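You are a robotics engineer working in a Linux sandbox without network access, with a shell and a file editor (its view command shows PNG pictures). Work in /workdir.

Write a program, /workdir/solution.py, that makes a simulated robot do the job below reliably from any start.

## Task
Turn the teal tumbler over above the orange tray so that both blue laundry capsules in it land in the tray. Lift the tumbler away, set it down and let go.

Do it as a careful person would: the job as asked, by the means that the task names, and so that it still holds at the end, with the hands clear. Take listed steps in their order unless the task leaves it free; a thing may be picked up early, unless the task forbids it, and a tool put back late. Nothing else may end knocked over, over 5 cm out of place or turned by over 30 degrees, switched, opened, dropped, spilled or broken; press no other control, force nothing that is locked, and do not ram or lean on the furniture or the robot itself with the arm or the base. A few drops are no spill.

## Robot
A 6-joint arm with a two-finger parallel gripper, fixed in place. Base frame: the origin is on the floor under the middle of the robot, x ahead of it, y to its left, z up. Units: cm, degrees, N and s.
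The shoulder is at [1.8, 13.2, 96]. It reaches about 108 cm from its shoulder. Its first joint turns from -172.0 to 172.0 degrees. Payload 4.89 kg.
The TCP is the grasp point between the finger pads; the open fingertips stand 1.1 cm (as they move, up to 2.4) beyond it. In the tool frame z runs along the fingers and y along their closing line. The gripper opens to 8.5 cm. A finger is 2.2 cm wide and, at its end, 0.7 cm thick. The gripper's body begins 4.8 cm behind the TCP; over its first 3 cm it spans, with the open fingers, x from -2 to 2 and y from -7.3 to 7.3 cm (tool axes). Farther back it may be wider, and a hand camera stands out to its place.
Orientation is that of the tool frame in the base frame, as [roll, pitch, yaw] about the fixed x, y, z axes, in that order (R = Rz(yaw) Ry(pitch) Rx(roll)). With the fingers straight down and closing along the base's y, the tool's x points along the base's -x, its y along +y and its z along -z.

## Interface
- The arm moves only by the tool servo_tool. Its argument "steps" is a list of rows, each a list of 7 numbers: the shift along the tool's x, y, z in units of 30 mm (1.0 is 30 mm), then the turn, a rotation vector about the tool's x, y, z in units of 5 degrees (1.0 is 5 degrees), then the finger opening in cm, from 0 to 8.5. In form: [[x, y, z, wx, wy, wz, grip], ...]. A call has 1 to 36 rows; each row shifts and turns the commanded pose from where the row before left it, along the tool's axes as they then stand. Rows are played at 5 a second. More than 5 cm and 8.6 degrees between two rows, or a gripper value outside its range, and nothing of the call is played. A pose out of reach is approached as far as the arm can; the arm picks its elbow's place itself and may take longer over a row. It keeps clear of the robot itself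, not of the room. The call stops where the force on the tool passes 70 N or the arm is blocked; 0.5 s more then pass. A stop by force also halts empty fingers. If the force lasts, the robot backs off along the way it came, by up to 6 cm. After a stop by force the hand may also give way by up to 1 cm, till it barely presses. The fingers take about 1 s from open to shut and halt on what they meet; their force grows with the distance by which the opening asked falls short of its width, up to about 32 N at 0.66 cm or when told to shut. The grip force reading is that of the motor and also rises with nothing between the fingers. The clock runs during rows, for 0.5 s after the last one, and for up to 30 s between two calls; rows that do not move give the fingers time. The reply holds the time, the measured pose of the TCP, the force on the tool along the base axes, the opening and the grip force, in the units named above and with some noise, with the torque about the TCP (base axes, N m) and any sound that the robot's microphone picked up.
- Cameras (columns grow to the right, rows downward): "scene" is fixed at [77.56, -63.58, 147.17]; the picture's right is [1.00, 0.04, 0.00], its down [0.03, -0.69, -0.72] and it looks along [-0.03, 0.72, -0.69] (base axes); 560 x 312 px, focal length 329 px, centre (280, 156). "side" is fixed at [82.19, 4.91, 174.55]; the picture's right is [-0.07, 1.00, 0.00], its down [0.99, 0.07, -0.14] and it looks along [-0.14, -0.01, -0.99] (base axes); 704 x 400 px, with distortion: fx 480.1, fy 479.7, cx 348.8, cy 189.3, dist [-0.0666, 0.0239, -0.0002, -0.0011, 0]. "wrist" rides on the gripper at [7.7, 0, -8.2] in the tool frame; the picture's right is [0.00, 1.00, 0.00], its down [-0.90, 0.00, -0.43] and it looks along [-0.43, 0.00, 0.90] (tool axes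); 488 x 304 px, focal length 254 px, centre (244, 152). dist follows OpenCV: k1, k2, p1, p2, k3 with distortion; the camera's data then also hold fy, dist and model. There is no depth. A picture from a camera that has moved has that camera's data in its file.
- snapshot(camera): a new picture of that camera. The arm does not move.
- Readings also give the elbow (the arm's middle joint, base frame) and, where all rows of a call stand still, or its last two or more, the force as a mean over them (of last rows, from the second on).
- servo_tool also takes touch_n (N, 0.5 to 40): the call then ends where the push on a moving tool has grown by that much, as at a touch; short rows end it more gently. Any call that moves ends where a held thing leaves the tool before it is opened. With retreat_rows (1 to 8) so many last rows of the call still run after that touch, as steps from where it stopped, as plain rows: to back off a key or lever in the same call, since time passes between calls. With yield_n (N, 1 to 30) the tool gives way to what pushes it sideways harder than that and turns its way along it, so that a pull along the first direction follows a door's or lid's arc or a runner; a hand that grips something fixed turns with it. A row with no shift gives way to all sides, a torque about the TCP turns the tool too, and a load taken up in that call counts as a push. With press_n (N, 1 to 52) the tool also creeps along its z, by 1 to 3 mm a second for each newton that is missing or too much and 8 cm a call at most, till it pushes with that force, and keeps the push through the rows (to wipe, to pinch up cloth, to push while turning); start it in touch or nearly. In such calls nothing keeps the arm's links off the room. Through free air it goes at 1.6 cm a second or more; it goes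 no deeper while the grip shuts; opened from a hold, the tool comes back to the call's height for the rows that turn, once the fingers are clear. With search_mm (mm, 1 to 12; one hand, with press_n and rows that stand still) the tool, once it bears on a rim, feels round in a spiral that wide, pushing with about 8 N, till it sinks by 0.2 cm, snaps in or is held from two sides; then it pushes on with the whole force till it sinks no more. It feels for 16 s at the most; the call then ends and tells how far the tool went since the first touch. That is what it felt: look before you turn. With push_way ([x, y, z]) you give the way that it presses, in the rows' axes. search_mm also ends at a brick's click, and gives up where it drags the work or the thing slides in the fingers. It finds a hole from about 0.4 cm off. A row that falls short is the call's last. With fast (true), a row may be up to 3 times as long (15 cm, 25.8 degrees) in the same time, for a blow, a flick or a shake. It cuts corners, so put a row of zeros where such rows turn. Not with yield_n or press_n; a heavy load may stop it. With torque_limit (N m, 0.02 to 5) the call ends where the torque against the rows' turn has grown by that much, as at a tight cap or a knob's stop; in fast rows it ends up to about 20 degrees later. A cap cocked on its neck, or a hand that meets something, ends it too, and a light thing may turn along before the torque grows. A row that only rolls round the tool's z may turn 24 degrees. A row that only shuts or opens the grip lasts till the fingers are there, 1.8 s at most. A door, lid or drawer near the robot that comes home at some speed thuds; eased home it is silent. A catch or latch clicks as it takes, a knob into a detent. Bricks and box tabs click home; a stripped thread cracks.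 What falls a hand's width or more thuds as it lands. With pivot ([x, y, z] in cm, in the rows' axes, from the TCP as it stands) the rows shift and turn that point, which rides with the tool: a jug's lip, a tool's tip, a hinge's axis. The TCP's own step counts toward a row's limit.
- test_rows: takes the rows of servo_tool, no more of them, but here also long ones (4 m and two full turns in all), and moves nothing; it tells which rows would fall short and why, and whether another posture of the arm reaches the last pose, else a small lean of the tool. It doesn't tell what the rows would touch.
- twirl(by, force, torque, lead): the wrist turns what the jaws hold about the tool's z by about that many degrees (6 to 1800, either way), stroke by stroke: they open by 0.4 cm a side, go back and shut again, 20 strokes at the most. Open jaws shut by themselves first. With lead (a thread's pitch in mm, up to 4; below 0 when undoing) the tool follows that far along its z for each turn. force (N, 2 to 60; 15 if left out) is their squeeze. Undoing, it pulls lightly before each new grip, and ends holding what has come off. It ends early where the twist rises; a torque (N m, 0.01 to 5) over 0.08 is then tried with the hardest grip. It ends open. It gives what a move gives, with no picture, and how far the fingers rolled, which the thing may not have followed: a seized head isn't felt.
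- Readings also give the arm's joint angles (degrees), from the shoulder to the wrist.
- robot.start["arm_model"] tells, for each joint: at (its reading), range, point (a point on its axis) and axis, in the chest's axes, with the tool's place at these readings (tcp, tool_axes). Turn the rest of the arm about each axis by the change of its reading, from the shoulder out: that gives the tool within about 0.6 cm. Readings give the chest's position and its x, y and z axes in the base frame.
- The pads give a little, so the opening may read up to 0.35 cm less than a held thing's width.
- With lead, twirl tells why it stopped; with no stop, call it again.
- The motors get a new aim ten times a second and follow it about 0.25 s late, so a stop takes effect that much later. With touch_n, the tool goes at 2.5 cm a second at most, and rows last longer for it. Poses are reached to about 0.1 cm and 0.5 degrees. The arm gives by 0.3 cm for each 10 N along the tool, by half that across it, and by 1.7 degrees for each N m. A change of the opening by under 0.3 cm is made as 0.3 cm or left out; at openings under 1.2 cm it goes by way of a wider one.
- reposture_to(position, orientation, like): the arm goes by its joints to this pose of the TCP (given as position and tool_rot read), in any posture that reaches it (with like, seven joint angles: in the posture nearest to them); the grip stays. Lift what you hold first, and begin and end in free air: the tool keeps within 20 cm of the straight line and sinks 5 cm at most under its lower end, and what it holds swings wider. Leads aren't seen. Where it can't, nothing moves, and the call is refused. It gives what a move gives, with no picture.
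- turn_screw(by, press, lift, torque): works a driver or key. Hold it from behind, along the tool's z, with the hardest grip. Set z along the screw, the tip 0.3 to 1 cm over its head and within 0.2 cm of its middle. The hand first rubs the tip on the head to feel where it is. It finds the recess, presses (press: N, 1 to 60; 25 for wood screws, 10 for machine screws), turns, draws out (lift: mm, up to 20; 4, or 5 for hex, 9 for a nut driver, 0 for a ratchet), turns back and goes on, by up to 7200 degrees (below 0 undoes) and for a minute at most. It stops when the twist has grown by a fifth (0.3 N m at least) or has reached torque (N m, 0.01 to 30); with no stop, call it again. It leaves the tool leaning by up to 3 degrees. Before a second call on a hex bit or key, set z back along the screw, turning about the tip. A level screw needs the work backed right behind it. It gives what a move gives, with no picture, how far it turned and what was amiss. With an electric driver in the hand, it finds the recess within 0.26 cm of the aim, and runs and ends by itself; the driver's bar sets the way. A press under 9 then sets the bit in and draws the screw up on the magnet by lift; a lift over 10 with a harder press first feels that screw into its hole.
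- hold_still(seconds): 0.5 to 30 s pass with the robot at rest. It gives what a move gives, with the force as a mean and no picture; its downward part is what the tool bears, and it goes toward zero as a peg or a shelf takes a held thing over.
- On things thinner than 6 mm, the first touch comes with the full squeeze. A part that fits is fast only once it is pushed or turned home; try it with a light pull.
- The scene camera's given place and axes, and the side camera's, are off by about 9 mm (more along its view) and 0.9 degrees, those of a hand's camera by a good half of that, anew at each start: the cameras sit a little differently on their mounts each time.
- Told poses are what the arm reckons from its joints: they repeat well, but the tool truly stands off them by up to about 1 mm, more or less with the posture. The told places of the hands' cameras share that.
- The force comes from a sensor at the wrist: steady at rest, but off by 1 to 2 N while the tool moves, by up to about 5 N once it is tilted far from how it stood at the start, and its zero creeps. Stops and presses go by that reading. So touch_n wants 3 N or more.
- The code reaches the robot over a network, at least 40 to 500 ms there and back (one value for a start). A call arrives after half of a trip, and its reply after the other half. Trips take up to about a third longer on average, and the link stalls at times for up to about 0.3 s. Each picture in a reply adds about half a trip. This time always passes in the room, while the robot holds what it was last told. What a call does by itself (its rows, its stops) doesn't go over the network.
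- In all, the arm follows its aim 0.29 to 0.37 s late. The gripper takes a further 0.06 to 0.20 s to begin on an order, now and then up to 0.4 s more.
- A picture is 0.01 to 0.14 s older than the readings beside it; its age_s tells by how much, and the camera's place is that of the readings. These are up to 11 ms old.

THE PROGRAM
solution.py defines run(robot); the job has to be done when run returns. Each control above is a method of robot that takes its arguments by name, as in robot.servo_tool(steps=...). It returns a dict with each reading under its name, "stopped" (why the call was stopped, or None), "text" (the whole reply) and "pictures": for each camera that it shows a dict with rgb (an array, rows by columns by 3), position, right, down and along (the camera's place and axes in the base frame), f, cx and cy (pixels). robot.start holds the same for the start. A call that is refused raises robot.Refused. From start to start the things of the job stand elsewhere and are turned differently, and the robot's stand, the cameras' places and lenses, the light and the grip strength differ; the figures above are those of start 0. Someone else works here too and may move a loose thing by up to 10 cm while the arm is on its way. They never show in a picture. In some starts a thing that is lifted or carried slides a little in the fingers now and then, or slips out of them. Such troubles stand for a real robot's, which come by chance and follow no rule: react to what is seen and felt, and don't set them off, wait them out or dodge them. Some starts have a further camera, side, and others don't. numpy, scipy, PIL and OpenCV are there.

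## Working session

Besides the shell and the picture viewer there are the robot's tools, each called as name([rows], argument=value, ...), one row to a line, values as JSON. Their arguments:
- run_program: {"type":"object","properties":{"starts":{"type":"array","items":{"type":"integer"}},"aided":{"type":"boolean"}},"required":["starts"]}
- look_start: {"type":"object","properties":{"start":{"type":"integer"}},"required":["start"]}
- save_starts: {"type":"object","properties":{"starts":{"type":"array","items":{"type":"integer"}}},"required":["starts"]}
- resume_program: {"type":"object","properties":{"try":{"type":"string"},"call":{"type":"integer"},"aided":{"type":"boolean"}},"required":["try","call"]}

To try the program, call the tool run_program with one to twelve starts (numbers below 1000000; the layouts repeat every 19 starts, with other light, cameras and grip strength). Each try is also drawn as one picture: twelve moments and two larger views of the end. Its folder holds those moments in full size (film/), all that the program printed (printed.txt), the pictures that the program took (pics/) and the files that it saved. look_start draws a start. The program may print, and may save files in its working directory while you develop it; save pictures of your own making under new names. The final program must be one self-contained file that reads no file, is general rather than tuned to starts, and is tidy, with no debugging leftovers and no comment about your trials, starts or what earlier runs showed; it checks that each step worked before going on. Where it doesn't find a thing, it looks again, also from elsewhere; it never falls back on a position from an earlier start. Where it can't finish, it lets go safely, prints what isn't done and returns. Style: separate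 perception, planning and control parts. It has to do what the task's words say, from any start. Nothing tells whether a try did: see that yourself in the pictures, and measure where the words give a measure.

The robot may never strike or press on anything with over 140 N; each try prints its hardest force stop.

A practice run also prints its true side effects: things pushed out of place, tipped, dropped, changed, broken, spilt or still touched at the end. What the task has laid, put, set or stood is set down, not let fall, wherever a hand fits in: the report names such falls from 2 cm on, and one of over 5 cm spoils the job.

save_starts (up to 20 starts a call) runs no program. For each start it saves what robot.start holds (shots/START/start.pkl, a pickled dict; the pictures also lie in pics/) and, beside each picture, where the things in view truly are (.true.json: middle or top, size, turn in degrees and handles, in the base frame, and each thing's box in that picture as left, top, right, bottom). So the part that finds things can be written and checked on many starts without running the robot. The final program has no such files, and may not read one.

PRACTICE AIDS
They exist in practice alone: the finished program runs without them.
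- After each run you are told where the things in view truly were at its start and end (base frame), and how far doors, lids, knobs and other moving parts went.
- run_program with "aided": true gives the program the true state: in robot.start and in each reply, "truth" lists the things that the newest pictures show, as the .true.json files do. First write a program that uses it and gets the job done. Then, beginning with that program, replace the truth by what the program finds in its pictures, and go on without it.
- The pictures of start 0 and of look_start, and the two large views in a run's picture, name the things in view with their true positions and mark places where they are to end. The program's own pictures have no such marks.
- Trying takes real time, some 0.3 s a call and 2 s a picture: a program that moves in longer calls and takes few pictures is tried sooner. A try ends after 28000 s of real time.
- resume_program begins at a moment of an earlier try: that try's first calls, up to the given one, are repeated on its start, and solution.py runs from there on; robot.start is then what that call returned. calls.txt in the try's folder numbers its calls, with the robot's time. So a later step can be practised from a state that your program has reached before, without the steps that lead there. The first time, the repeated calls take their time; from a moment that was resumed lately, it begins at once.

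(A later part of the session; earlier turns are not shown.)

```bash
cd /workdir && wc -l core.py devtail.py && cat core.py
```

```text
  873 core.py
   37 devtail.py
  910 total
"""Empty the teal tumbler into the orange tray, then stand it back in its place.

The hand takes the tumbler from the side with its camera on top, rolls it over low above the
tray and sets it down again by touch. Units are cm and degrees, in the base frame unless said.
"""
import itertools
from typing import NamedTuple

import cv2
import numpy as np
from scipy.optimize import least_squares
from scipy.spatial.transform import Rotation

UP = np.array([0.0, 0.0, 1.0])
CAPSULES = 2
TUMBLER_HEIGHT, RIM_RADIUS, FOOT_RADIUS = 10.0, 3.7, 3.1
TRAY_WIDTH, TRAY_LENGTH, TRAY_HEIGHT = 21.4, 27.7, 5.8
OPEN, SQUEEZE = 8.5, 5.0


class Trouble(Exception):
    """A step could not be done."""


class Slipped(Trouble):
    """The tumbler has left the fingers."""


# ---------------------------------------------------------------------------------- geometry

def turn(axes, angles):
    return Rotation.from_euler(axes, angles, degrees=True).as_matrix()


def unit(vector):
    return vector / np.linalg.norm(vector)


def angle_between(a, b):
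    return float(np.degrees(np.arccos(np.clip(unit(a) @ unit(b), -1.0, 1.0))))


def ring(radius, height):
    angles = np.linspace(0.0, 2 * np.pi, 48, endpoint=False)
    return np.column_stack([radius * np.cos(angles), radius * np.sin(angles), np.full(48, height)])


def rounded_rectangle(width, length, radius, height):
    arc = ring(radius, height)[:13:2] + [width / 2 - radius, length / 2 - radius, 0.0]
    return np.vstack([arc * [sx, sy, 1] for sx in (1, -1) for sy in (1, -1)])


TUMBLER_SHAPE = np.vstack([ring(RIM_RADIUS, TUMBLER_HEIGHT / 2), ring(RIM_RADIUS, TUMBLER_HEIGHT / 2 - 0.2),
                           ring(FOOT_RADIUS, 0.3 - TUMBLER_HEIGHT / 2), ring(FOOT_RADIUS - 0.3, -TUMBLER_HEIGHT / 2)])
TRAY_SHAPE = np.vstack([rounded_rectangle(TRAY_WIDTH, TRAY_LENGTH, 2.4, TRAY_HEIGHT),
                        rounded_rectangle(TRAY_WIDTH, TRAY_LENGTH, 2.4, TRAY_HEIGHT - 0.3),
                        rounded_rectangle(TRAY_WIDTH - 5.0, TRAY_LENGTH - 5.0, 2.0, 0.0)])


class Pose(NamedTuple):
    position: np.ndarray
    axes: np.ndarray

    def place(self, points):
        return points @ self.axes.T + self.position

    def shifted(self, by):
        return Pose(self.position + by, self.axes)

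    def backed(self, distance):
        return self.shifted(-distance * self.axes[:, 2])


class Tumbler(NamedTuple):
    """Its middle, and the direction from its foot to its mouth."""
    centre: np.ndarray
    axis: np.ndarray

    def points(self):
        across = unit(np.cross(self.axis, np.eye(3)[np.argmin(np.abs(self.axis))]))
        return TUMBLER_SHAPE @ np.array([across, np.cross(self.axis, across), self.axis]) + self.centre

    def carried_by(self, pose):
        """From the tool frame to the base frame."""
        return Tumbler(pose.place(self.centre), pose.axes @ self.axis)

    def seen_from(self, pose):
        """From the base frame to the tool frame."""
        return Tumbler((self.centre - pose.position) @ pose.axes, self.axis @ pose.axes)


class Tray(NamedTuple):
    """The middle of its underside, and the heading of its short side away from the robot."""
    foot: np.ndarray
    heading: float

    def frame(self):
        return Pose(self.foot, turn("z", self.heading))

    def points(self):
        return self.frame().place(TRAY_SHAPE)

    def local(self, points):
        return (points - self.foot) @ turn("z", self.heading)

    def outside(self, points):
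        """Level distance of points from the tray's outer edge, negative within it."""
        over = np.abs(self.local(points)[..., :2]) - [TRAY_WIDTH / 2, TRAY_LENGTH / 2]
        return np.linalg.norm(np.maximum(over, 0.0), axis=-1) + np.minimum(over.max(axis=-1), 0.0)


# -------------------------------------------------------------------------------- perception

EDGE_INSET = {"teal": 0.25, "orange": 0.6}      # px by which a mask's edge lies inside the true outline


def balanced(rgb):
    """The picture, lightly smoothed, with the room's prevailing grey made neutral."""
    image = cv2.GaussianBlur(rgb.astype(np.float32), (0, 0), 0.8)
    pixels = image[::3, ::3].reshape(-1, 3) + 1.0
    pixels = pixels[pixels[:, 1] >= np.percentile(pixels[:, 1], 45)]
    tint = np.log(pixels / pixels[:, 1:2])
    grey = np.median(tint, axis=0)
    for _ in range(4):
        off = np.linalg.norm(tint - grey, axis=1)
        grey = tint[off <= max(0.08, np.percentile(off, 20))].mean(axis=0)
    return image / np.exp(grey).astype(np.float32)


def trimmed(rough, strength):
    """A mask cut back to where its colour has about half of the strength that it has nearby."""
    peak = cv2.dilate(np.where(rough, strength, 0).astype(np.float32), np.ones((5, 5), np.uint8))
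    return cv2.medianBlur((rough & (strength > 0.45 * peak)).astype(np.uint8), 3)


def colour_masks(rgb):
    r, g, b = cv2.split(balanced(rgb))
    teal = (g - r > 0.12 * g + 2.5) & (b - r > 0.4 * (g - r)) & (b - r < 1.55 * (g - r))
    orange = (r - g > 0.45 * r + 5) & (r - b > 0.5 * r + 5)
    blue = (b - r > 0.35 * b + 4) & (b - g > 0.2 * b + 2)
    return {"teal": trimmed(teal, (g + b) / 2 - r), "orange": trimmed(orange, r - g),
            "blue": cv2.medianBlur(blue.astype(np.uint8), 3)}


def hull_of(points):
    return points[cv2.convexHull(points.astype(np.float32), returnPoints=False).ravel()]


def hull_distance(points, hull):
    """Signed distance of picture points from a convex polygon, negative within it."""
    edges = np.roll(hull, -1, axis=0) - hull
    normals = np.column_stack([edges[:, 1], -edges[:, 0]]) / (np.linalg.norm(edges, axis=1, keepdims=True) + 1e-9)
    return (points @ normals.T - np.sum(hull * normals, axis=1)).max(axis=1)


def area_of(polygon):
    return cv2.contourArea(polygon.astype(np.float32))


class Blob(NamedTuple):
    """A patch of one colour: its convex hull and the points of its edge that lie on that hull."""
    view: "View"
    colour: str
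    hull: np.ndarray
    edge: np.ndarray

    def misfit(self, points, mount=None):
        outline = hull_of(self.view.project(points, mount))
        return hull_distance(self.edge, outline) + EDGE_INSET[self.colour]

    def agreement(self, points):
        """The share of the edge that lies on the outline of these points."""
        return float(np.mean(np.abs(self.misfit(points)) < 2.0))

    def overlap(self, points):
        """Common area over joint area of the patch and the outline of these points."""
        outline = hull_of(self.view.project(points))
        common = cv2.intersectConvexConvex(outline.astype(np.float32), self.hull.astype(np.float32))[0]
        return common / (area_of(outline) + area_of(self.hull) - common)


class View:
    """One picture. Picture points are free of distortion and counted from its centre.

    `mounts` holds each camera's mounting error as far as it is known: a shift and a rotation
    vector in the camera's own axes.
    """

    def __init__(self, camera, picture, mounts):
        self.camera, self.mounts, self.focal = camera, mounts, float(picture["f"])
        axes = np.column_stack([picture[name] for name in ("right", "down", "along")])
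        self.told = Pose(np.array(picture["position"], float), Rotation.from_matrix(axes).as_matrix())
        self.lens = np.array([[self.focal, 0, picture["cx"]], [0, picture.get("fy", self.focal), picture["cy"]], [0, 0, 1]])
        self.distortion = np.array(picture.get("dist", np.zeros(5)), float)
        self.masks = colour_masks(picture["rgb"])

    def pose(self, mount=None):
        mount = self.mounts.get(self.camera, np.zeros(6)) if mount is None else mount
        return Pose(self.told.place(mount[:3]), self.told.axes @ Rotation.from_rotvec(np.radians(mount[3:])).as_matrix())

    def project(self, points, mount=None):
        pose = self.pose(mount)
        local = (points - pose.position) @ pose.axes
        return self.focal * local[:, :2] / np.maximum(local[:, 2:], 1.0)

    def straighten(self, pixels):
        return self.focal * cv2.undistortPoints(pixels.reshape(-1, 1, 2) + 0.5, self.lens, self.distortion).reshape(-1, 2)

    def rays(self, picture_points):
        return np.column_stack([picture_points / self.focal, np.ones(len(picture_points))]) @ self.pose().axes.T

    def at_height(self, picture_points, height):
        origin, rays = self.pose().position, self.rays(picture_points)
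        return origin + rays * (height - origin[2]) / np.minimum(rays[:, 2:], -0.02)

    def contours(self, colour, least_area):
        found = cv2.findContours(self.masks[colour], cv2.RETR_EXTERNAL, cv2.CHAIN_APPROX_NONE)[0]
        found = sorted(found, key=cv2.contourArea, reverse=True)
        return [contour.reshape(-1, 2) for contour in found if cv2.contourArea(contour) >= least_area]

    def blob(self, colour, pixels):
        points = self.straighten(pixels)
        hull = hull_of(points)
        rows, columns = self.masks[colour].shape
        within = np.all((pixels > 1) & (pixels < [columns - 2, rows - 2]), axis=1)
        edge = points[within & (hull_distance(points, hull) > -1.5)]
        return Blob(self, colour, hull, edge[::max(1, len(edge) // 120)]) if len(edge) >= 15 else None

    def blobs(self, colour, most=3):
        blobs = [self.blob(colour, contour) for contour in self.contours(colour, 60)[:most]]
        return [blob for blob in blobs if blob is not None]


def softened(misfit, scale=1.0):
    """Residuals in which stray edge points count little; one edge counts as a few dozen points."""
    ratio = misfit / scale
    return np.sign(ratio) * np.sqrt(np.log1p(ratio ** 2)) * np.sqrt(100.0 / len(ratio))


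def fit(shape, guess, blobs, spread, scales=(8.0, 1.0)):
    """The values, within about `spread` of the guess, that lay shape(values) on the blobs' edges."""
    guess = values = np.array(guess, float)
    for scale in scales:
        def residuals(trial):
            points = shape(trial)
            return np.concatenate([softened(blob.misfit(points), scale) for blob in blobs] + [(trial - guess) / spread])
        values = least_squares(residuals, values, max_nfev=40).x
    return values


def fit_tray(blobs, guess, spread):
    values = fit(lambda v: Tray(v[:3], v[3]).points(), [*guess.foot, guess.heading], blobs, spread)
    return Tray(values[:3], (values[3] + 90.0) % 180.0 - 90.0)


def find_tray(views):
    """The tray from the view that shows it best, or None. Its known size gives its distance."""
    best, best_overlap = None, 0.75
    for view in views:
        for blob in view.blobs("orange", most=1):
            ray = view.rays(blob.hull.mean(axis=0, keepdims=True))[0]
            depth = view.focal * np.sqrt(TRAY_WIDTH * TRAY_LENGTH * max(0.3, -ray[2]) / area_of(blob.hull))
            for heading in (0.0, 60.0, -60.0):
                guess = Tray(view.pose().position + depth * ray - TRAY_HEIGHT * UP, heading)
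                tray = fit_tray([blob], guess, [50.0, 50.0, 50.0, 90.0])
                if blob.overlap(tray.points()) > best_overlap:
                    best, best_overlap = tray, blob.overlap(tray.points())
    return best


def tray_blobs(views, tray):
    """In each view, all the orange round the tray as one patch: the hand may cut it in parts."""
    blobs = []
    for view in views:
        parts = [contour for contour in view.contours("orange", 150)
                 if np.median(tray.outside(view.at_height(view.straighten(contour), tray.foot[2] + TRAY_HEIGHT))) < 10.0]
        parts = [part for part in parts if area_of(part) > 0.1 * area_of(parts[0])]
        blobs.append(view.blob("orange", np.vstack(parts)) if parts else None)
    return [blob for blob in blobs if blob is not None]


def follow_tray(views, tray):
    """Where the tray, last seen at `tray` and perhaps partly hidden, stands now; None if unclear."""
    blobs = tray_blobs(views, tray)
    if not blobs:
        return None

    def support(candidate):
        points = candidate.points()
        return np.mean([blob.agreement(points) - np.mean(blob.misfit(points) > 3.0) for blob in blobs])

    guesses = [Tray(tray.frame().place(np.array([0.0, shift, 0.0])), tray.heading) for shift in (0.0, 8.0, -8.0)]
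    best = max([tray] + [fit_tray(blobs, guess, [5.0, 5.0, 0.02, 15.0]) for guess in guesses], key=support)
    if support(best) < 0.35:
        return None
    return tray if support(tray) > support(best) - 0.1 else best


def find_tumbler(views, ledge, play=2.0, least_overlap=0.85):
    """The tumbler standing within about `play` of the height `ledge`, or None."""
    best, best_overlap = None, least_overlap
    for view in views:
        for blob in view.blobs("teal"):
            guess = view.at_height(blob.hull.mean(axis=0, keepdims=True), ledge + TUMBLER_HEIGHT / 2)[0]
            centre = fit(lambda v: TUMBLER_SHAPE + v, guess, [blob], [20.0, 20.0, play / 3])
            overlap = blob.overlap(TUMBLER_SHAPE + centre)
            if overlap > best_overlap and abs(centre[2] - guess[2]) < play + 1.0:
                best, best_overlap = Tumbler(centre, UP), overlap
    return best


def calibrate(tumbler_views, tumbler, tray_views, tray):
    """Fit both things and the cameras' mounting errors together; returns tumbler, tray, mounts.

    Views of the tumbler with the hand rolled either way tell its place from the camera's offset.
    """
    teal = [max(view.blobs("teal"), key=lambda blob: blob.overlap(tumbler.points())) for view in tumbler_views]
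    orange = tray_blobs(tray_views, tray)
    cameras = sorted({blob.view.camera for blob in teal + orange})
    spread = np.concatenate([np.full(6, 0.35 if camera == "wrist" else 0.7) for camera in cameras])

    def unpack(values):
        mounts = dict(zip(cameras, values[7:].reshape(-1, 6)))
        return Tumbler(values[:3], UP), Tray(values[3:6], values[6]), mounts

    def residuals(values, scale):
        cup, basin, mounts = unpack(values)
        shapes = {"teal": cup.points(), "orange": basin.points()}
        edges = [softened(blob.misfit(shapes[blob.colour], mounts[blob.view.camera]), scale) for blob in teal + orange]
        same_ledge = (cup.centre[2] - TUMBLER_HEIGHT / 2 - basin.foot[2]) / 0.2
        return np.concatenate(edges + [values[7:] / spread, [same_ledge]])

    values = np.concatenate([tumbler.centre, tray.foot, [tray.heading], np.zeros(len(spread))])
    for scale in (5.0, 1.0):
        values = least_squares(residuals, values, args=(scale,), max_nfev=40).x
    tumbler, tray, mounts = unpack(values)
    worst = min(np.mean(np.abs(blob.misfit(tumbler.points(), mounts["wrist"])) < 1.8) for blob in teal)
    return (tumbler, tray, mounts) if worst > 0.7 else None


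def find_in_hand(view, tool, expected):
    """The tumbler between the fingers, in the tool frame, from the arc of its rim; or None."""
    contours = view.contours("teal", 4000)
    if not contours:
        return None
    pixels = contours[0]
    width = np.ptp(pixels[:, 0])
< truncated lines 352-547 >
...0, 0.0):
        def stretch(angles):
            return [tipped(angle, np.interp(angle, [0, 75, 130, 170], [0, slope, slope, 0])) for angle in angles]

        over = stretch(range(135, 171, 5))
        lifted = over[-1].shifted(2.0 * UP)
        back = [lifted] + [tipped(angle, 0.0).shifted(2.0 * angle / 170 * UP) for angle in np.linspace(170, 0, 23)[1:]]
        pour = Pour(tipped(0.0, 0.0), stretch(range(5, 86, 5)), stretch(np.arange(87.5, 131, 2.5)), over, back)
        if arm.bend(pour.to_level[::4] + pour.past_level[::4] + over[::2], joints) > 20.0:
            return pour
    raise Trouble("the tray is out of reach")


def free_place(home, tray):
    """The tumbler's own place, or the nearest one along the ledge if the tray has come too near."""
    along = tray.frame().axes[:, 1] * np.sign(tray.local(home)[1])
    while tray.outside(home) < RIM_RADIUS + 1.5:
        home = home + 0.5 * along
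    return home


def looking_at(target, back, above, pitch, heading=0.0, roll=0.0):
    return Pose(target + turn("z", heading) @ [-back, 0.0, above], pointing(heading, pitch, roll))


# ----------------------------------------------------------------------------------- control

class Hand:
    """Moves the tool, checks each move and takes the pictures."""

    def __init__(self, robot):
        self.robot, self.reading = robot, robot.start
        self.opening, self.holding = OPEN, False
        self.mounts = {}
        self.fixed_cameras = [camera for camera in robot.start["pictures"] if camera != "wrist"]

    @property
    def pose(self):
        return Pose(np.array(self.reading["position"], float), turn("xyz", self.reading["tool_rot"]))

    @property
    def joints(self):
        return np.array(self.reading["joint angles"], float)

    @property
    def gap(self):
        return self.reading["finger_gap"]

    def view(self, camera="wrist"):
        return View(camera, self.robot.snapshot(camera=camera)["pictures"][camera], self.mounts)

    def all_views(self):
        return [self.view(camera) for camera in ["wrist"] + self.fixed_cameras]

    def _rows(self, path, step, swing):
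        rows, at = [], self.pose
        for goal in path:
            shift = goal.position - at.position
            twist = Rotation.from_matrix(at.axes.T @ goal.axes).as_rotvec(degrees=True)
            count = max(1, int(np.ceil(max(np.linalg.norm(shift) / step, np.linalg.norm(twist) / swing))))
            for index in range(count):
                local = shift @ blend(at, goal, index / count).axes
                rows.append([*(local / count / 3.0).tolist(), *(twist / count / 5.0).tolist(), self.opening])
            at = goal
        return rows

    def _play(self, rows, **options):
        self.reading = self.robot.servo_tool(steps=rows, **options)
        if self.holding and self.gap < SQUEEZE + 0.6:
            self.holding = False
            raise Slipped("the tumbler slipped out of the fingers")
        return self.reading["stopped"]

    def move(self, *path, step=2.5, swing=8.0):
        """Go through the poses, by at most `step` cm and `swing` degrees a row."""
        rows = self._rows(path, step, swing)
        for first in range(0, len(rows), 36):
            stopped = self._play(rows[first:first + 36])
            if stopped:
                raise Trouble(f"a move ended early ({stopped})")
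        if np.linalg.norm(self.pose.position - path[-1].position) > 1.5:
            raise Trouble("the arm did not get to where it was sent")

    def feel(self, goal, step, force):
        """Go toward the pose until something is touched; tells whether it was."""
        return bool(self._play(self._rows([goal], step, 4.0)[:36], touch_n=force))

    def set_opening(self, opening):
        self.opening, self.holding = opening, False
        self._play([[0.0] * 6 + [opening]] * 3)

    def flip_wrist(self, pose):
        """Change to the posture with the camera on top; tells whether the arm got there."""
        angles = Rotation.from_matrix(pose.axes).as_euler("xyz", degrees=True)
        try:
            self.reading = self.robot.reposture_to(position=pose.position.tolist(), orientation=angles.tolist(),
                                                   like=FLIPPED_WRIST)
        except self.robot.Refused:
            return False
        return np.linalg.norm(self.pose.position - pose.position) < 2.0 and abs(self.joints[-1]) < 90.0


# --------------------------------------------------------------------------------------- job

class Job:
    def __init__(self, robot):
        self.hand, self.arm = Hand(robot), Arm(robot.start)
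        self.start_views = [View(camera, picture, self.hand.mounts) for camera, picture in robot.start["pictures"].items()]
        self.tray = self.tumbler = self.home = self.grip = None
        self.overview = []
        self.turned_over = self.emptied = self.set_down = False

    @property
    def ledge(self):
        return self.tray.foot[2]

    def run(self):
        self.get_ready()
        self.survey()
        for _ in range(6):
            try:
                self.pick_up()
                if not self.emptied and self.grip_suits_pouring():
                    self.pour()
                self.put_back()
            except Slipped as slip:
                print(f"Looking again: {slip}.")
                self.draw_back()
                self.survey()
            self.check()
            if self.emptied and self.set_down:
                return
        raise Trouble("it did not work in several tries")

    def get_ready(self):
        """Bring the hand, camera on top, into the free air in front of the things."""
        self.tray = find_tray(self.start_views)
        if self.tray is None:
            lookout = Pose(self.arm.pivots[0] + [52.0, -5.0, 8.0], pointing(0.0, 28.0))
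        else:
            self.tumbler = find_tumbler(self.start_views, self.ledge, play=4.0, least_overlap=0.7)
            lookout = self.lookout()
        for back, above in ((12.0, 6.0), (16.0, 14.0), (4.0, 14.0)):
            if not self.hand.joints[5] < 0.0:
                self.hand.move(Pose(lookout.position + [-back, 0.0, above], self.hand.pose.axes), step=4.0)
            if self.hand.flip_wrist(lookout):
                return
        raise Trouble("the arm could not turn its wrist over")

    def lookout(self):
        """A pose from which the hand's camera sees both things."""
        target = self.tray.foot.copy()
        if self.tumbler is not None:
            target[1] = (2.0 * target[1] + self.tumbler.centre[1]) / 3.0
        return looking_at(target, 27.0, 37.0, 28.0)

    def survey(self):
        """Find tray and tumbler, looking from other places if need be."""
        base = self.hand.pose if self.tray is None else self.lookout()
        self.tumbler = None
        for aside, heading in ((0.0, 0.0), (-15.0, -15.0), (15.0, 15.0), (-28.0, -25.0)):
            pose = Pose(base.position + [0.0, aside, 0.0], turn("z", heading) @ base.axes)
            if np.linalg.norm(pose.position - self.hand.pose.position) > 1.0:
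                self.hand.move(pose, step=3.5)
            views = self.hand.all_views()
            if self.home is not None:
                self.update_tray(views)
            elif not self.overview:
                tray = find_tray(views[:1]) or find_tray(views)
                if tray is None:
                    continue
                self.tray, self.overview = tray, views
            self.tumbler = find_tumbler(views[:1], self.ledge) or find_tumbler(views, self.ledge, 4.0, 0.8)
            if self.tumbler is not None:
                return
        raise Trouble("the tray was not found" if not self.overview else "the tumbler was not found standing")

    def update_tray(self, views):
        """Tells whether the tray has been moved."""
        tray = follow_tray(views, self.tray)
        if tray is None:
            raise Trouble("the tray is not to be seen")
        moved = np.linalg.norm(tray.foot - self.tray.foot) > 0.8 or abs(tray.heading - self.tray.heading) > 4.0
        if moved:
            self.tray = tray
        return moved

    def spot_tumbler(self, view, tolerance):
        """Update the tumbler's place from a near view; tells whether it was where it was expected."""
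        expected, found = self.tumbler, find_tumbler([view], self.ledge, play=1.0)
        if found is None:
            self.draw_back()
            self.survey()
            return False
        self.tumbler = found
        return np.linalg.norm(found.centre - expected.centre) < tolerance

    def measure(self):
        """Look at the tumbler from near by to find its exact place and the cameras' errors."""
        grasp = plan_stand(self.arm, self.hand.joints, self.tumbler.centre, self.tray, GRIPS)[1]
        heading = np.degrees(np.arctan2(grasp.axes[1, 2], grasp.axes[0, 2]))
        poses = [looking_at(self.tumbler.centre, 14.0, 14.0, 22.0, heading, roll) for roll in (-40.0, 40.0)]
        views = []
        for pose in poses + [looking_at(self.tumbler.centre, 11.0, 7.0, 12.0, heading)]:
            self.hand.move(pose, step=3.0)
            views.append(self.hand.view())
            if not self.spot_tumbler(views[-1], 3.0):
                return False
        result = calibrate(views, self.tumbler, self.overview, self.tray)
        if result is None:
            return False
        self.tumbler, self.tray, mounts = result
        self.hand.mounts.update(mounts)
        self.home = self.tumbler.centre
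        return True

    def reach_round(self):
        """Bring the open fingers round the tumbler, looking on the way; tells whether they are."""
        for standoff in STANDOFFS:
            grasp = plan_stand(self.arm, self.hand.joints, self.tumbler.centre, self.tray, GRIPS)[1]
            self.hand.move(grasp.backed(standoff), step=2.0)
            views = self.hand.all_views() if standoff == STANDOFFS[0] else [self.hand.view()]
            tray_moved = len(views) > 1 and self.update_tray(views)
            if not self.spot_tumbler(views[0], 1.0) or tray_moved:
                self.draw_back(4.0)
                return False
        grip = self.tumbler.seen_from(grasp)
        planned = min((option for _, option in GRIPS), key=lambda option: np.linalg.norm(option.centre - grip.centre)
                      + angle_between(option.axis, grip.axis))
        grasp = Pose(self.tumbler.centre - grasp.axes @ planned.centre, grasp.axes)
        self.hand.move(grasp.backed(STANDOFFS[-1] - 1.0), step=1.0)
        touched = self.hand.feel(grasp, step=1.0, force=6.0)
        self.grip = find_in_hand(self.hand.view(), self.hand.pose, planned)
        if self.grip is not None and not touched and np.linalg.norm(self.grip.centre - planned.centre) < 1.3:
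            return True
        self.draw_back()
        return False

    def pick_up(self):
        for _ in range(8):
            if (self.home is not None or self.measure()) and self.reach_round():
                self.hand.set_opening(SQUEEZE)
                if 2 * FOOT_RADIUS - 0.3 < self.hand.gap < 2 * RIM_RADIUS + 0.3:
                    self.hand.holding, self.set_down = True, False
                    return
                self.draw_back()
        raise Trouble("the tumbler could not be gripped")

    def look_in_hand(self):
        """Measure anew how the tumbler sits in the fingers; tells whether it could be seen."""
        grip = find_in_hand(self.hand.view(), self.hand.pose, self.grip)
        if grip is not None:
            self.grip = grip
        return grip is not None

    def grip_suits_pouring(self):
        return angle_between(self.grip.axis, np.eye(3)[0]) < 22.0

    def carry_to(self, goal):
        self.hand.move(*plan_carry(self.hand.pose, goal, self.grip, self.tray), step=2.5)
        self.look_in_hand()

    def pour(self):
        self.carry_to(self.hand.pose)
        for _ in range(4):
            side = np.sign(self.tray.local(self.home)[1])
            self.carry_to(plan_pour(self.arm, self.hand.joints, self.grip, self.tray, side).ready)
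            if not self.update_tray(self.hand.all_views()):
                break
        else:
            raise Trouble("the tray does not stay in its place")
        plan = plan_pour(self.arm, self.hand.joints, self.grip, self.tray, side)
        self.hand.move(plan.ready, *plan.to_level)
        self.hand.move(*plan.past_level)
        self.hand.move(*plan.to_upside_down)
        if angle_between(self.grip.carried_by(self.hand.pose).axis, UP) < 150.0:
            raise Trouble("the wrist did not turn the tumbler over")
        self.turned_over = True
        self.hand.move(*plan.back)
        self.look_in_hand()

    def put_back(self):
        """Lower the tumbler onto its place until the ledge is felt, let go and draw back."""
        self.update_tray(self.hand.all_views())
        place = free_place(self.home, self.tray)

        def standing():
            return plan_stand(self.arm, self.hand.joints, place, self.tray, [(0.0, self.grip)])[1]

        self.carry_to(standing())
        for _ in range(4):
            goal = standing()
            above = np.clip(self.hand.pose.position[2] - goal.position[2], 0.3, 1.2)
            self.hand.move(goal.shifted(above * UP), step=1.0, swing=4.0)
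            touched = self.hand.feel(goal.shifted(-1.0 * UP), step=0.2, force=4.0)
            self.look_in_hand()
            self.tumbler = self.grip.carried_by(self.hand.pose)
            if touched and abs(self.tumbler.centre[2] - place[2]) < 0.7 and angle_between(self.tumbler.axis, UP) < 8.0:
                self.draw_back()
                return
        raise Trouble("the ledge was not felt under the tumbler")

    def draw_back(self, distance=9.0):
        """Open the fingers and take the hand back and up, clear of the things."""
        if self.hand.opening != OPEN:
            self.hand.set_opening(OPEN)
        clear = self.hand.pose.backed(distance)
        self.hand.move(clear, clear.shifted(distance * UP), step=1.5)

    def check(self):
        """See whether the tumbler stands on the ledge and where the capsules are."""
        heading = 0.5 * np.degrees(np.arctan2(self.tumbler.centre[1], self.tumbler.centre[0]))
        self.hand.move(looking_at(self.tumbler.centre, 7.0, 18.0, 25.0, heading))
        view = self.hand.view()
        self.spot_tumbler(view, np.inf)
        still_filled = holds_capsule(view, self.tumbler)
        self.set_down = np.linalg.norm(self.tumbler.centre - free_place(self.home, self.tray)) < 3.0
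        if still_filled:
            return
        self.hand.move(looking_at(self.tray.foot, 14.0, 28.0, 30.0), step=3.5)
        self.in_tray = count_capsules(self.hand.view(), self.tray)
        self.emptied = True


def run(robot):
    job = Job(robot)
    try:
        job.run()
        print(f"Done: {job.in_tray} capsules lie in the tray and the tumbler stands in its place.")
    except (Trouble, robot.Refused) as trouble:
        print(f"Not done: {trouble}.")
```

```bash
cd /workdir && cat devtail.py && cat res.py && cat mk.py && ls runs | head -50 && python3 res.py 004
```

```text
# ---- development wrapper
import pickle as _pickle, traceback as _tb, time as _time, sys as _sys
_run = run
class _Proxy:
    def __init__(s, robot):
        s._r = robot; s.start = robot.start; s.Refused = robot.Refused; s.log = [('start', robot.start)]; s.out = open('trace.txt', 'w')
    def __getattr__(s, name):
        def call(**kw):
            tag = '/'.join(f.name for f in _tb.extract_stack()[:-1] if f.name in Job.__dict__ and f.name != 'run')
            rep = getattr(s._r, name)(**kw); s.log.append((tag, rep))
            line = f"{len(s.log)-1} {name[:5]} {tag} "
            if 'position' in rep: line += f"t={rep['time']} {rep['position']} F={rep['contact_force']} gap={rep['finger_gap']} {rep['gripper_force']} el={rep['joint angles'][3]} q6={rep['joint angles'][6]} {rep['stopped'] or ''} " + ' '.join(l for l in rep['text'].split('\n') if l.split(':')[0] not in rep and not l.startswith('stopped') and not l.startswith('joints'))
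            else: line += kw.get('camera', '')
            if 'truth' in rep: line += str([(t['name'][-4:], t['centre'], t.get('tilt')) for t in rep['truth'] if t['name'][-4:] in ('bler', 'tray')])
            print(line, file=s.out, flush=True); return rep
        return call
def _fmt(v):
    if isinstance(v, Tumbler): return f"T({v.centre.round(2)},{v.axis.round(3)})"
    if isinstance(v, Tray): return f"Tray({v.foot.round(2)},{v.heading:.1f})"
    if isinstance(v, dict): return str({k: _fmt(x) for k, x in v.items()})
    if isinstance(v, np.ndarray): return str(v.round(2))
    if isinstance(v, Pose): return f"P({v.position.round(1)},{v.axes[:,2].round(2)})"
    if isinstance(v, tuple): return ' '.join(_fmt(x) for x in v)
    return str(v)
def run(robot):
    p = _Proxy(robot); g = globals(); keep = {}
    for n in ('find_tray', 'find_tumbler', 'follow_tray', 'calibrate', 'find_in_hand', 'count_capsules', 'holds_capsule', 'plan_stand', 'find_fallen', 'plan_retrieval'):
        if n not in g: continue
        keep[n] = g[n]
        def wrap(*a, _f=g[n], _n=n, **k):
            t = _time.process_time(); r = _f(*a, **k); print(f"      {_n} -> {_fmt(r)} ({_time.process_time()-t:.2f}s)", file=p.out, flush=True); return r
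        g[n] = wrap
    try: _run(p)
    finally:
        g.update(keep); _pickle.dump(p.log, open('log.pkl', 'wb'))
import sys,glob,re
for d in sorted(glob.glob(f'runs/{sys.argv[1]}_start*'),key=lambda s:int(s.split('start')[-1])):
    tr=open(d+'/trace.txt').read()
    gaps=[]
    for g in re.findall(r'gap=([\d.]+)',tr):
        if not gaps or gaps[-1]!=g: gaps.append(g)
    cal=re.findall(r'calibrate -> (T\(\[[^\]]*\]|None)',tr)
    hands=re.findall(r'find_in_hand -> (?:T\(\[ ?(\S+)|None)',tr)
    print(d[5:],open(d+'/printed.txt').read().strip()[-200:],'| gaps',' '.join(gaps),'| x',' '.join(h or 'None' for h in hands),'|',cal,'minel',min(map(float,re.findall(r'el=([\d.]+)',tr))))
import sys,glob,cv2,numpy as np,os
def mont(files,out,cols=4,w=488,h=304,gamma=0.75):
    ims=[]
    for f in files:
        im=cv2.imread(f) if isinstance(f,str) else f
        im=(255*(cv2.resize(im,(w,h))/255.)**gamma).astype(np.uint8)
        if isinstance(f,str): cv2.putText(im,os.path.basename(f)[:-4],(5,18),0,0.55,(0,255,255),1)
        ims.append(im)
    while len(ims)%cols: ims.append(ims[0]*0)
    cv2.imwrite(out,np.vstack([np.hstack(ims[i:i+cols]) for i in range(0,len(ims),cols)]))
if __name__=='__main__':
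    mont(sorted(glob.glob(sys.argv[1])),'z.png',int(sys.argv[2]) if len(sys.argv)>2 else 4)
002_start0
003_start1
003_start10
003_start2
003_start3
003_start4
003_start5
003_start6
003_start7
003_start8
003_start9
004_start11
004_start12
004_start13
004_start14
004_start15
004_start16
004_start17
004_start18
004_start11 Done: 2 capsules lie in the tray and the tumbler stands in its place. | gaps 8.51 7.03 6.92 6.84 8.51 | x -1.5 -1.51 -1.48 -1.43 -1.02 -1.05 | ['T([ 93.43 -31.5   69.96]'] minel 59.4
004_start12 Done: 2 capsules lie in the tray and the tumbler stands in its place. | gaps 8.52 7.04 7.0 8.52 | x -1.48 -1.43 -1.58 -1.56 -1.52 -1.53 | ['T([ 94.52 -42.08  70.08]'] minel 37.2
004_start13 Done: 2 capsules lie in the tray and the tumbler stands in its place. | gaps 8.51 7.03 8.47 | x -1.33 -1.33 -1.34 -1.33 -1.31 -1.32 | ['T([ 82.96 -12.29  70.15]'] minel 72.0
004_start14 Done: 2 capsules lie in the tray and the tumbler stands in its place. | gaps 8.51 6.92 8.51 | x -1.41 -1.41 -1.44 -1.45 -1.43 -1.42 | ['T([ 96.14 -31.16  70.1 ]'] minel 51.6
004_start15 Done: 2 capsules lie in the tray and the tumbler stands in its place. | gaps 8.53 7.06 8.53 | x -1.55 -1.51 -1.56 -1.55 -1.52 -1.54 | ['T([ 99.09 -24.42  70.07]'] minel 42.5
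004_start16 Done: 2 capsules lie in the tray and the tumbler stands in its place. | gaps 8.51 6.91 8.51 | x -1.5 -1.5 -1.48 -1.49 -1.49 -1.48 | ['T([ 92.31 -53.25  69.98]'] minel 24.7
004_start17 Done: 2 capsules lie in the tray and the tumbler stands in its place. | gaps 8.51 6.83 8.51 | x -1.44 -1.47 -1.5 -1.48 -1.47 -1.49 | ['T([ 97.94 -38.02  70.  ]'] minel 34.5
004_start18 Done: 2 capsules lie in the tray and the tumbler stands in its place. | gaps 8.53 7.01 8.53 | x -1.47 -1.48 -1.5 -1.48 -1.5 -1.49 | ['T([ 90.56 -12.68  70.2 ]'] minel 77.9
```

```bash
cd /workdir && sed -n 340,560p core.py
```

```text
def find_in_hand(view, tool, expected):
    """The tumbler between the fingers, in the tool frame, from the arc of its rim; or None."""
    contours = view.contours("teal", 4000)
    if not contours:
        return None
    pixels = contours[0]
    width = np.ptp(pixels[:, 0])
    blob = view.blob("teal", pixels[pixels[:, 1] < pixels[:, 1].min() + 0.5 * width])
    if blob is None:
        return None

    def tumbler_at(values):
        return Tumbler(values[:3], turn("yz", values[3:])[:, 0])

    lean = np.degrees(np.arctan2(-expected.axis[2], expected.axis[0]))
    values = fit(lambda v: tumbler_at(v).carried_by(tool).points(), [*expected.centre, lean, 0.0],
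                 [blob], [1.5, 0.7, 1.5, 5.0, 0.7], scales=(20.0, 4.0, 1.0))
    found = tumbler_at(values)
    return found if blob.agreement(found.carried_by(tool).points()) > 0.7 else None


def count_capsules(view, tray):
    """Capsules on the tray's floor; two that touch show as one patch of about twice the area."""
    count = 0
    for contour in view.contours("blue", 12):
        outline = view.at_height(view.straighten(contour), tray.foot[2] + 1.5)
        if tray.outside(outline.mean(axis=0)) < -1.0:
            area = area_of(outline[:, :2])
            count += 2 if area > 21.0 else 1 if area > 2.5 else 0
    return count


def holds_capsule(view, tumbler):
    """Whether blue shows through the tumbler's mouth."""
    mouth = hull_of(view.project(tumbler.centre + ring(RIM_RADIUS, TUMBLER_HEIGHT / 2)))
    rows, columns = np.nonzero(view.masks["blue"])
    if len(rows) == 0:
        return False
    inside = hull_distance(view.straighten(np.column_stack([columns, rows])), mouth) < 0.0
    return inside.sum() > 0.02 * area_of(mouth)


# ---------------------------------------------------------------------------------- planning

CAMERA_UP = np.array([[0.0, 0.0, 1.0], [0.0, -1.0, 0.0], [1.0, 0.0, 0.0]])   # fingers ahead, camera on top
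FLIPPED_WRIST = [-30.0, 10.0, 0.0, 110.0, 10.0, -60.0, 0.0]     # leaves the last joint half a turn either way
ELBOW = 3
STANDOFFS = (13.0, 7.0)


def pointing(heading, pitch, roll=0.0):
    return turn("ZYX", [heading, pitch, roll]) @ CAMERA_UP


def hand_points(opening):
    """Points on the hand's outside in the tool frame: fingers, linkage, body, camera and plug."""
    half = opening / 2
    boxes = [((-1.1, 1.1), (half, half + 0.8), (-2.5, 1.5)), ((-1.1, 1.1), (-half - 0.8, -half), (-2.5, 1.5)),
             ((-1.5, 1.5), (-half - 2.0, half + 2.0), (-4.8, -2.5)), ((-2.0, 2.0), (-half - 3.1, half + 3.1), (-7.8, -4.8)),
             ((6.0, 10.8), (-1.8, 1.8), (-12.0, -7.5)), ((-6.3, -3.0), (-2.0, 2.0), (-13.0, -9.0))]
    points = [list(itertools.product(*(np.linspace(low, high, 3) for low, high in box))) for box in boxes]
    return np.vstack(points + [ring(4.3, -behind)[::4] for behind in (9.0, 13.0, 17.0)] + [ring(5.5, -23.0)[::4]])


class Arm:
    """The arm's kinematics, to tell which poses it reaches."""

    def __init__(self, start):
        model = start["arm_model"]
        chest = Pose(np.array(start["chest position"], float), np.array(start["chest axes"], float).T)
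        self.rest, self.limits = np.array(model["at"], float), np.array(model["range"], float)
        self.pivots, self.spindles = chest.place(np.array(model["point"])), np.array(model["axis"]) @ chest.axes.T
        tool_axes = Rotation.from_matrix(chest.axes @ np.array(model["tool_axes"]).T).as_matrix()
        self.tool = Pose(chest.place(np.array(model["tcp"])), tool_axes)

    def forward(self, joints):
        """The tool's pose and the Jacobian."""
        link, pivots, spindles = Pose(np.zeros(3), np.eye(3)), [], []
        steps = Rotation.from_rotvec(self.spindles * np.radians(joints - self.rest)[:, None]).as_matrix()
        for pivot, spindle, step in zip(self.pivots, self.spindles, steps):
            pivots.append(link.place(pivot))
            spindles.append(link.axes @ spindle)
            link = Pose(link.place(pivot - step @ pivot), link.axes @ step)
        tool = Pose(link.place(self.tool.position), link.axes @ self.tool.axes)
        return tool, np.vstack([np.cross(spindles, tool.position - np.array(pivots)).T, np.transpose(spindles)])

    def solve(self, pose, joints):
        """Joint angles for the pose in the posture of `joints`, or None if it is out of reach."""
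        weights, joints = np.repeat([1.0, 20.0], 3), np.array(joints, float)
        for _ in range(40):
            tool, jacobian = self.forward(joints)
            twist = Rotation.from_matrix(pose.axes @ tool.axes.T).as_rotvec()
            error = weights * np.concatenate([pose.position - tool.position, twist])
            if np.linalg.norm(error) < 0.05:
                return joints
            jacobian = weights[:, None] * jacobian
            step = np.degrees(jacobian.T @ np.linalg.solve(jacobian @ jacobian.T + np.eye(6), error))
            joints = np.clip(joints + step * min(1.0, 20.0 / (np.abs(step).max() + 1e-9)), *self.limits.T)
        return None

    def bend(self, path, joints):
        """The least bend of the elbow along the poses: 0 where one is out of reach."""
        least = 180.0
        for pose in path:
            joints = self.solve(pose, joints)
            if joints is None:
                return 0.0
            least = min(least, joints[ELBOW])
        return least


def side_grip(pitch, below_rim):
    """The tumbler in the tool frame when the fingers slope down by `pitch`."""
    axis = turn("y", pitch)[:, 0]
    return Tumbler((below_rim - TUMBLER_HEIGHT / 2) * axis, axis)


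GRIPS = [(0.08 * abs(pitch - 10.0) + 0.8 * (3.6 - below_rim), side_grip(pitch, below_rim))
         for pitch in (3.0, 10.0, 18.0, 26.0, 34.0) for below_rim in (3.6, 2.9, 2.2)]


def upright(grip, centre, heading):
    """The tool's pose that holds the tumbler upright with its middle at `centre`."""
    ahead = unit(UP - grip.axis * grip.axis[2])
    axes = turn("z", heading) @ np.array([ahead, np.cross(grip.axis, ahead), grip.axis])
    return Pose(centre - axes @ grip.centre, axes)


def crowding(pose, centre, tray):
    """A cost for the open hand's nearness to tray, ledge and wall on its way to a standing tumbler."""
    hand = pose.place(hand_points(OPEN))
    swept = np.vstack([hand - back * pose.axes[:, 2] for back in np.arange(0.0, STANDOFFS[0], 1.5)])
    local, outside = tray.local(swept), tray.outside(swept)
    from_rim = np.hypot(np.maximum(np.abs(outside + 1.2) - 1.2, 0.0), np.maximum(local[:, 2] - TRAY_HEIGHT, 0.0)).min()
    past_tumbler = local[:, 0].max() - tray.local(centre)[0] - RIM_RADIUS
    return (4.0 * max(0.0, 1.8 - from_rim) ** 2 + 4.0 * max(0.0, 1.5 - local[:, 2].min()) ** 2
            + 10.0 * max(0.0, past_tumbler) + (50.0 if from_rim < 0.3 else 0.0))


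def plan_stand(arm, joints, centre, tray, grips):
    """Among (cost, grip) choices, the best grip and tool pose for a tumbler standing at `centre`."""
    facing = 0.5 * np.degrees(np.arctan2(centre[1], centre[0]))
    options = []
    for (cost, grip), heading in itertools.product(grips, np.arange(-30.0, 31.0, 5.0)):
        pose = upright(grip, centre, heading)
        options.append((cost + 0.03 * abs(heading - facing) + crowding(pose, centre, tray), grip, pose))
    best_cost, best = 50.0, None
    for cost, grip, pose in sorted(options, key=lambda option: option[0]):
        if cost >= best_cost:
            break
        bend = arm.bend([pose], joints)
        cost += 0.15 * max(0.0, 25.0 - bend) if bend > 4.0 else np.inf
        if cost < best_cost:
            best_cost, best = cost, (grip, pose)
    if best is None:
        raise Trouble("the hand has no free way to the tumbler's place")
    return best


def skimming(pose, grip, tray):
    """The pose at the least height at which hand and tumbler pass safely over ledge and tray."""
    points = pose.place(np.vstack([hand_points(2 * RIM_RADIUS), grip.points()[::3]]))
    rim = TRAY_HEIGHT + 1.8
    needed = tray.foot[2] + np.interp(tray.outside(points), [-5.5, -3.0, 1.5, 5.5], [TRAY_HEIGHT - 1.0, rim, rim, 1.8])
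    return pose.shifted((needed - points[:, 2]).max() * UP)


def blend(start, end, share):
    swing = Rotation.from_matrix(start.axes.T @ end.axes).as_rotvec()
    return Pose(start.position + share * (end.position - start.position),
                start.axes @ Rotation.from_rotvec(share * swing).as_matrix())


def plan_carry(start, end, grip, tray):
    """A low way between two upright poses, so that a tumbler that slips has not far to fall."""
    count = max(1, int(np.ceil(np.linalg.norm((end.position - start.position)[:2]) / 1.9)))
    path = [skimming(blend(start, end, step / count), grip, tray) for step in range(count + 1)]
    heights = np.array([pose.position[2] for pose in path])
    apart = np.abs(np.arange(count + 1)[:, None] - np.arange(count + 1))
    return [pose.shifted(lift * UP) for pose, lift in zip(path, (heights - 1.5 * apart).max(axis=1) - heights)]


class Pour(NamedTuple):
    ready: Pose
    to_level: list
    past_level: list
    to_upside_down: list
    back: list


def plan_pour(arm, joints, grip, tray, side):
    """Roll the mouth over along the tray, away from `side` (+1 left, -1 right).

    While the tumbler lies about level the hand slopes down, so that the lip gets near the tray.
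    """
    frame = tray.frame()
    level = upright(grip, frame.place(np.array([0.0, 5.0 * side, 0.0])), tray.heading)

    def tipped(angle, slope):
        swing = frame.axes @ turn("xy", [side * angle, slope]) @ frame.axes.T
        return skimming(Pose(level.position, swing @ level.axes), grip, tray)

    for slope in (30.0, 24.0, 18.0, 12.0, 0.0):
        def stretch(angles):
            return [tipped(angle, np.interp(angle, [0, 75, 130, 170], [0, slope, slope, 0])) for angle in angles]

        over = stretch(range(135, 171, 5))
        lifted = over[-1].shifted(2.0 * UP)
        back = [lifted] + [tipped(angle, 0.0).shifted(2.0 * angle / 170 * UP) for angle in np.linspace(170, 0, 23)[1:]]
        pour = Pour(tipped(0.0, 0.0), stretch(range(5, 86, 5)), stretch(np.arange(87.5, 131, 2.5)), over, back)
        if arm.bend(pour.to_level[::4] + pour.past_level[::4] + over[::2], joints) > 20.0:
            return pour
    raise Trouble("the tray is out of reach")


def free_place(home, tray):
    """The tumbler's own place, or the nearest one along the ledge if the tray has come too near."""
    along = tray.frame().axes[:, 1] * np.sign(tray.local(home)[1])
    while tray.outside(home) < RIM_RADIUS + 1.5:
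        home = home + 0.5 * along
```

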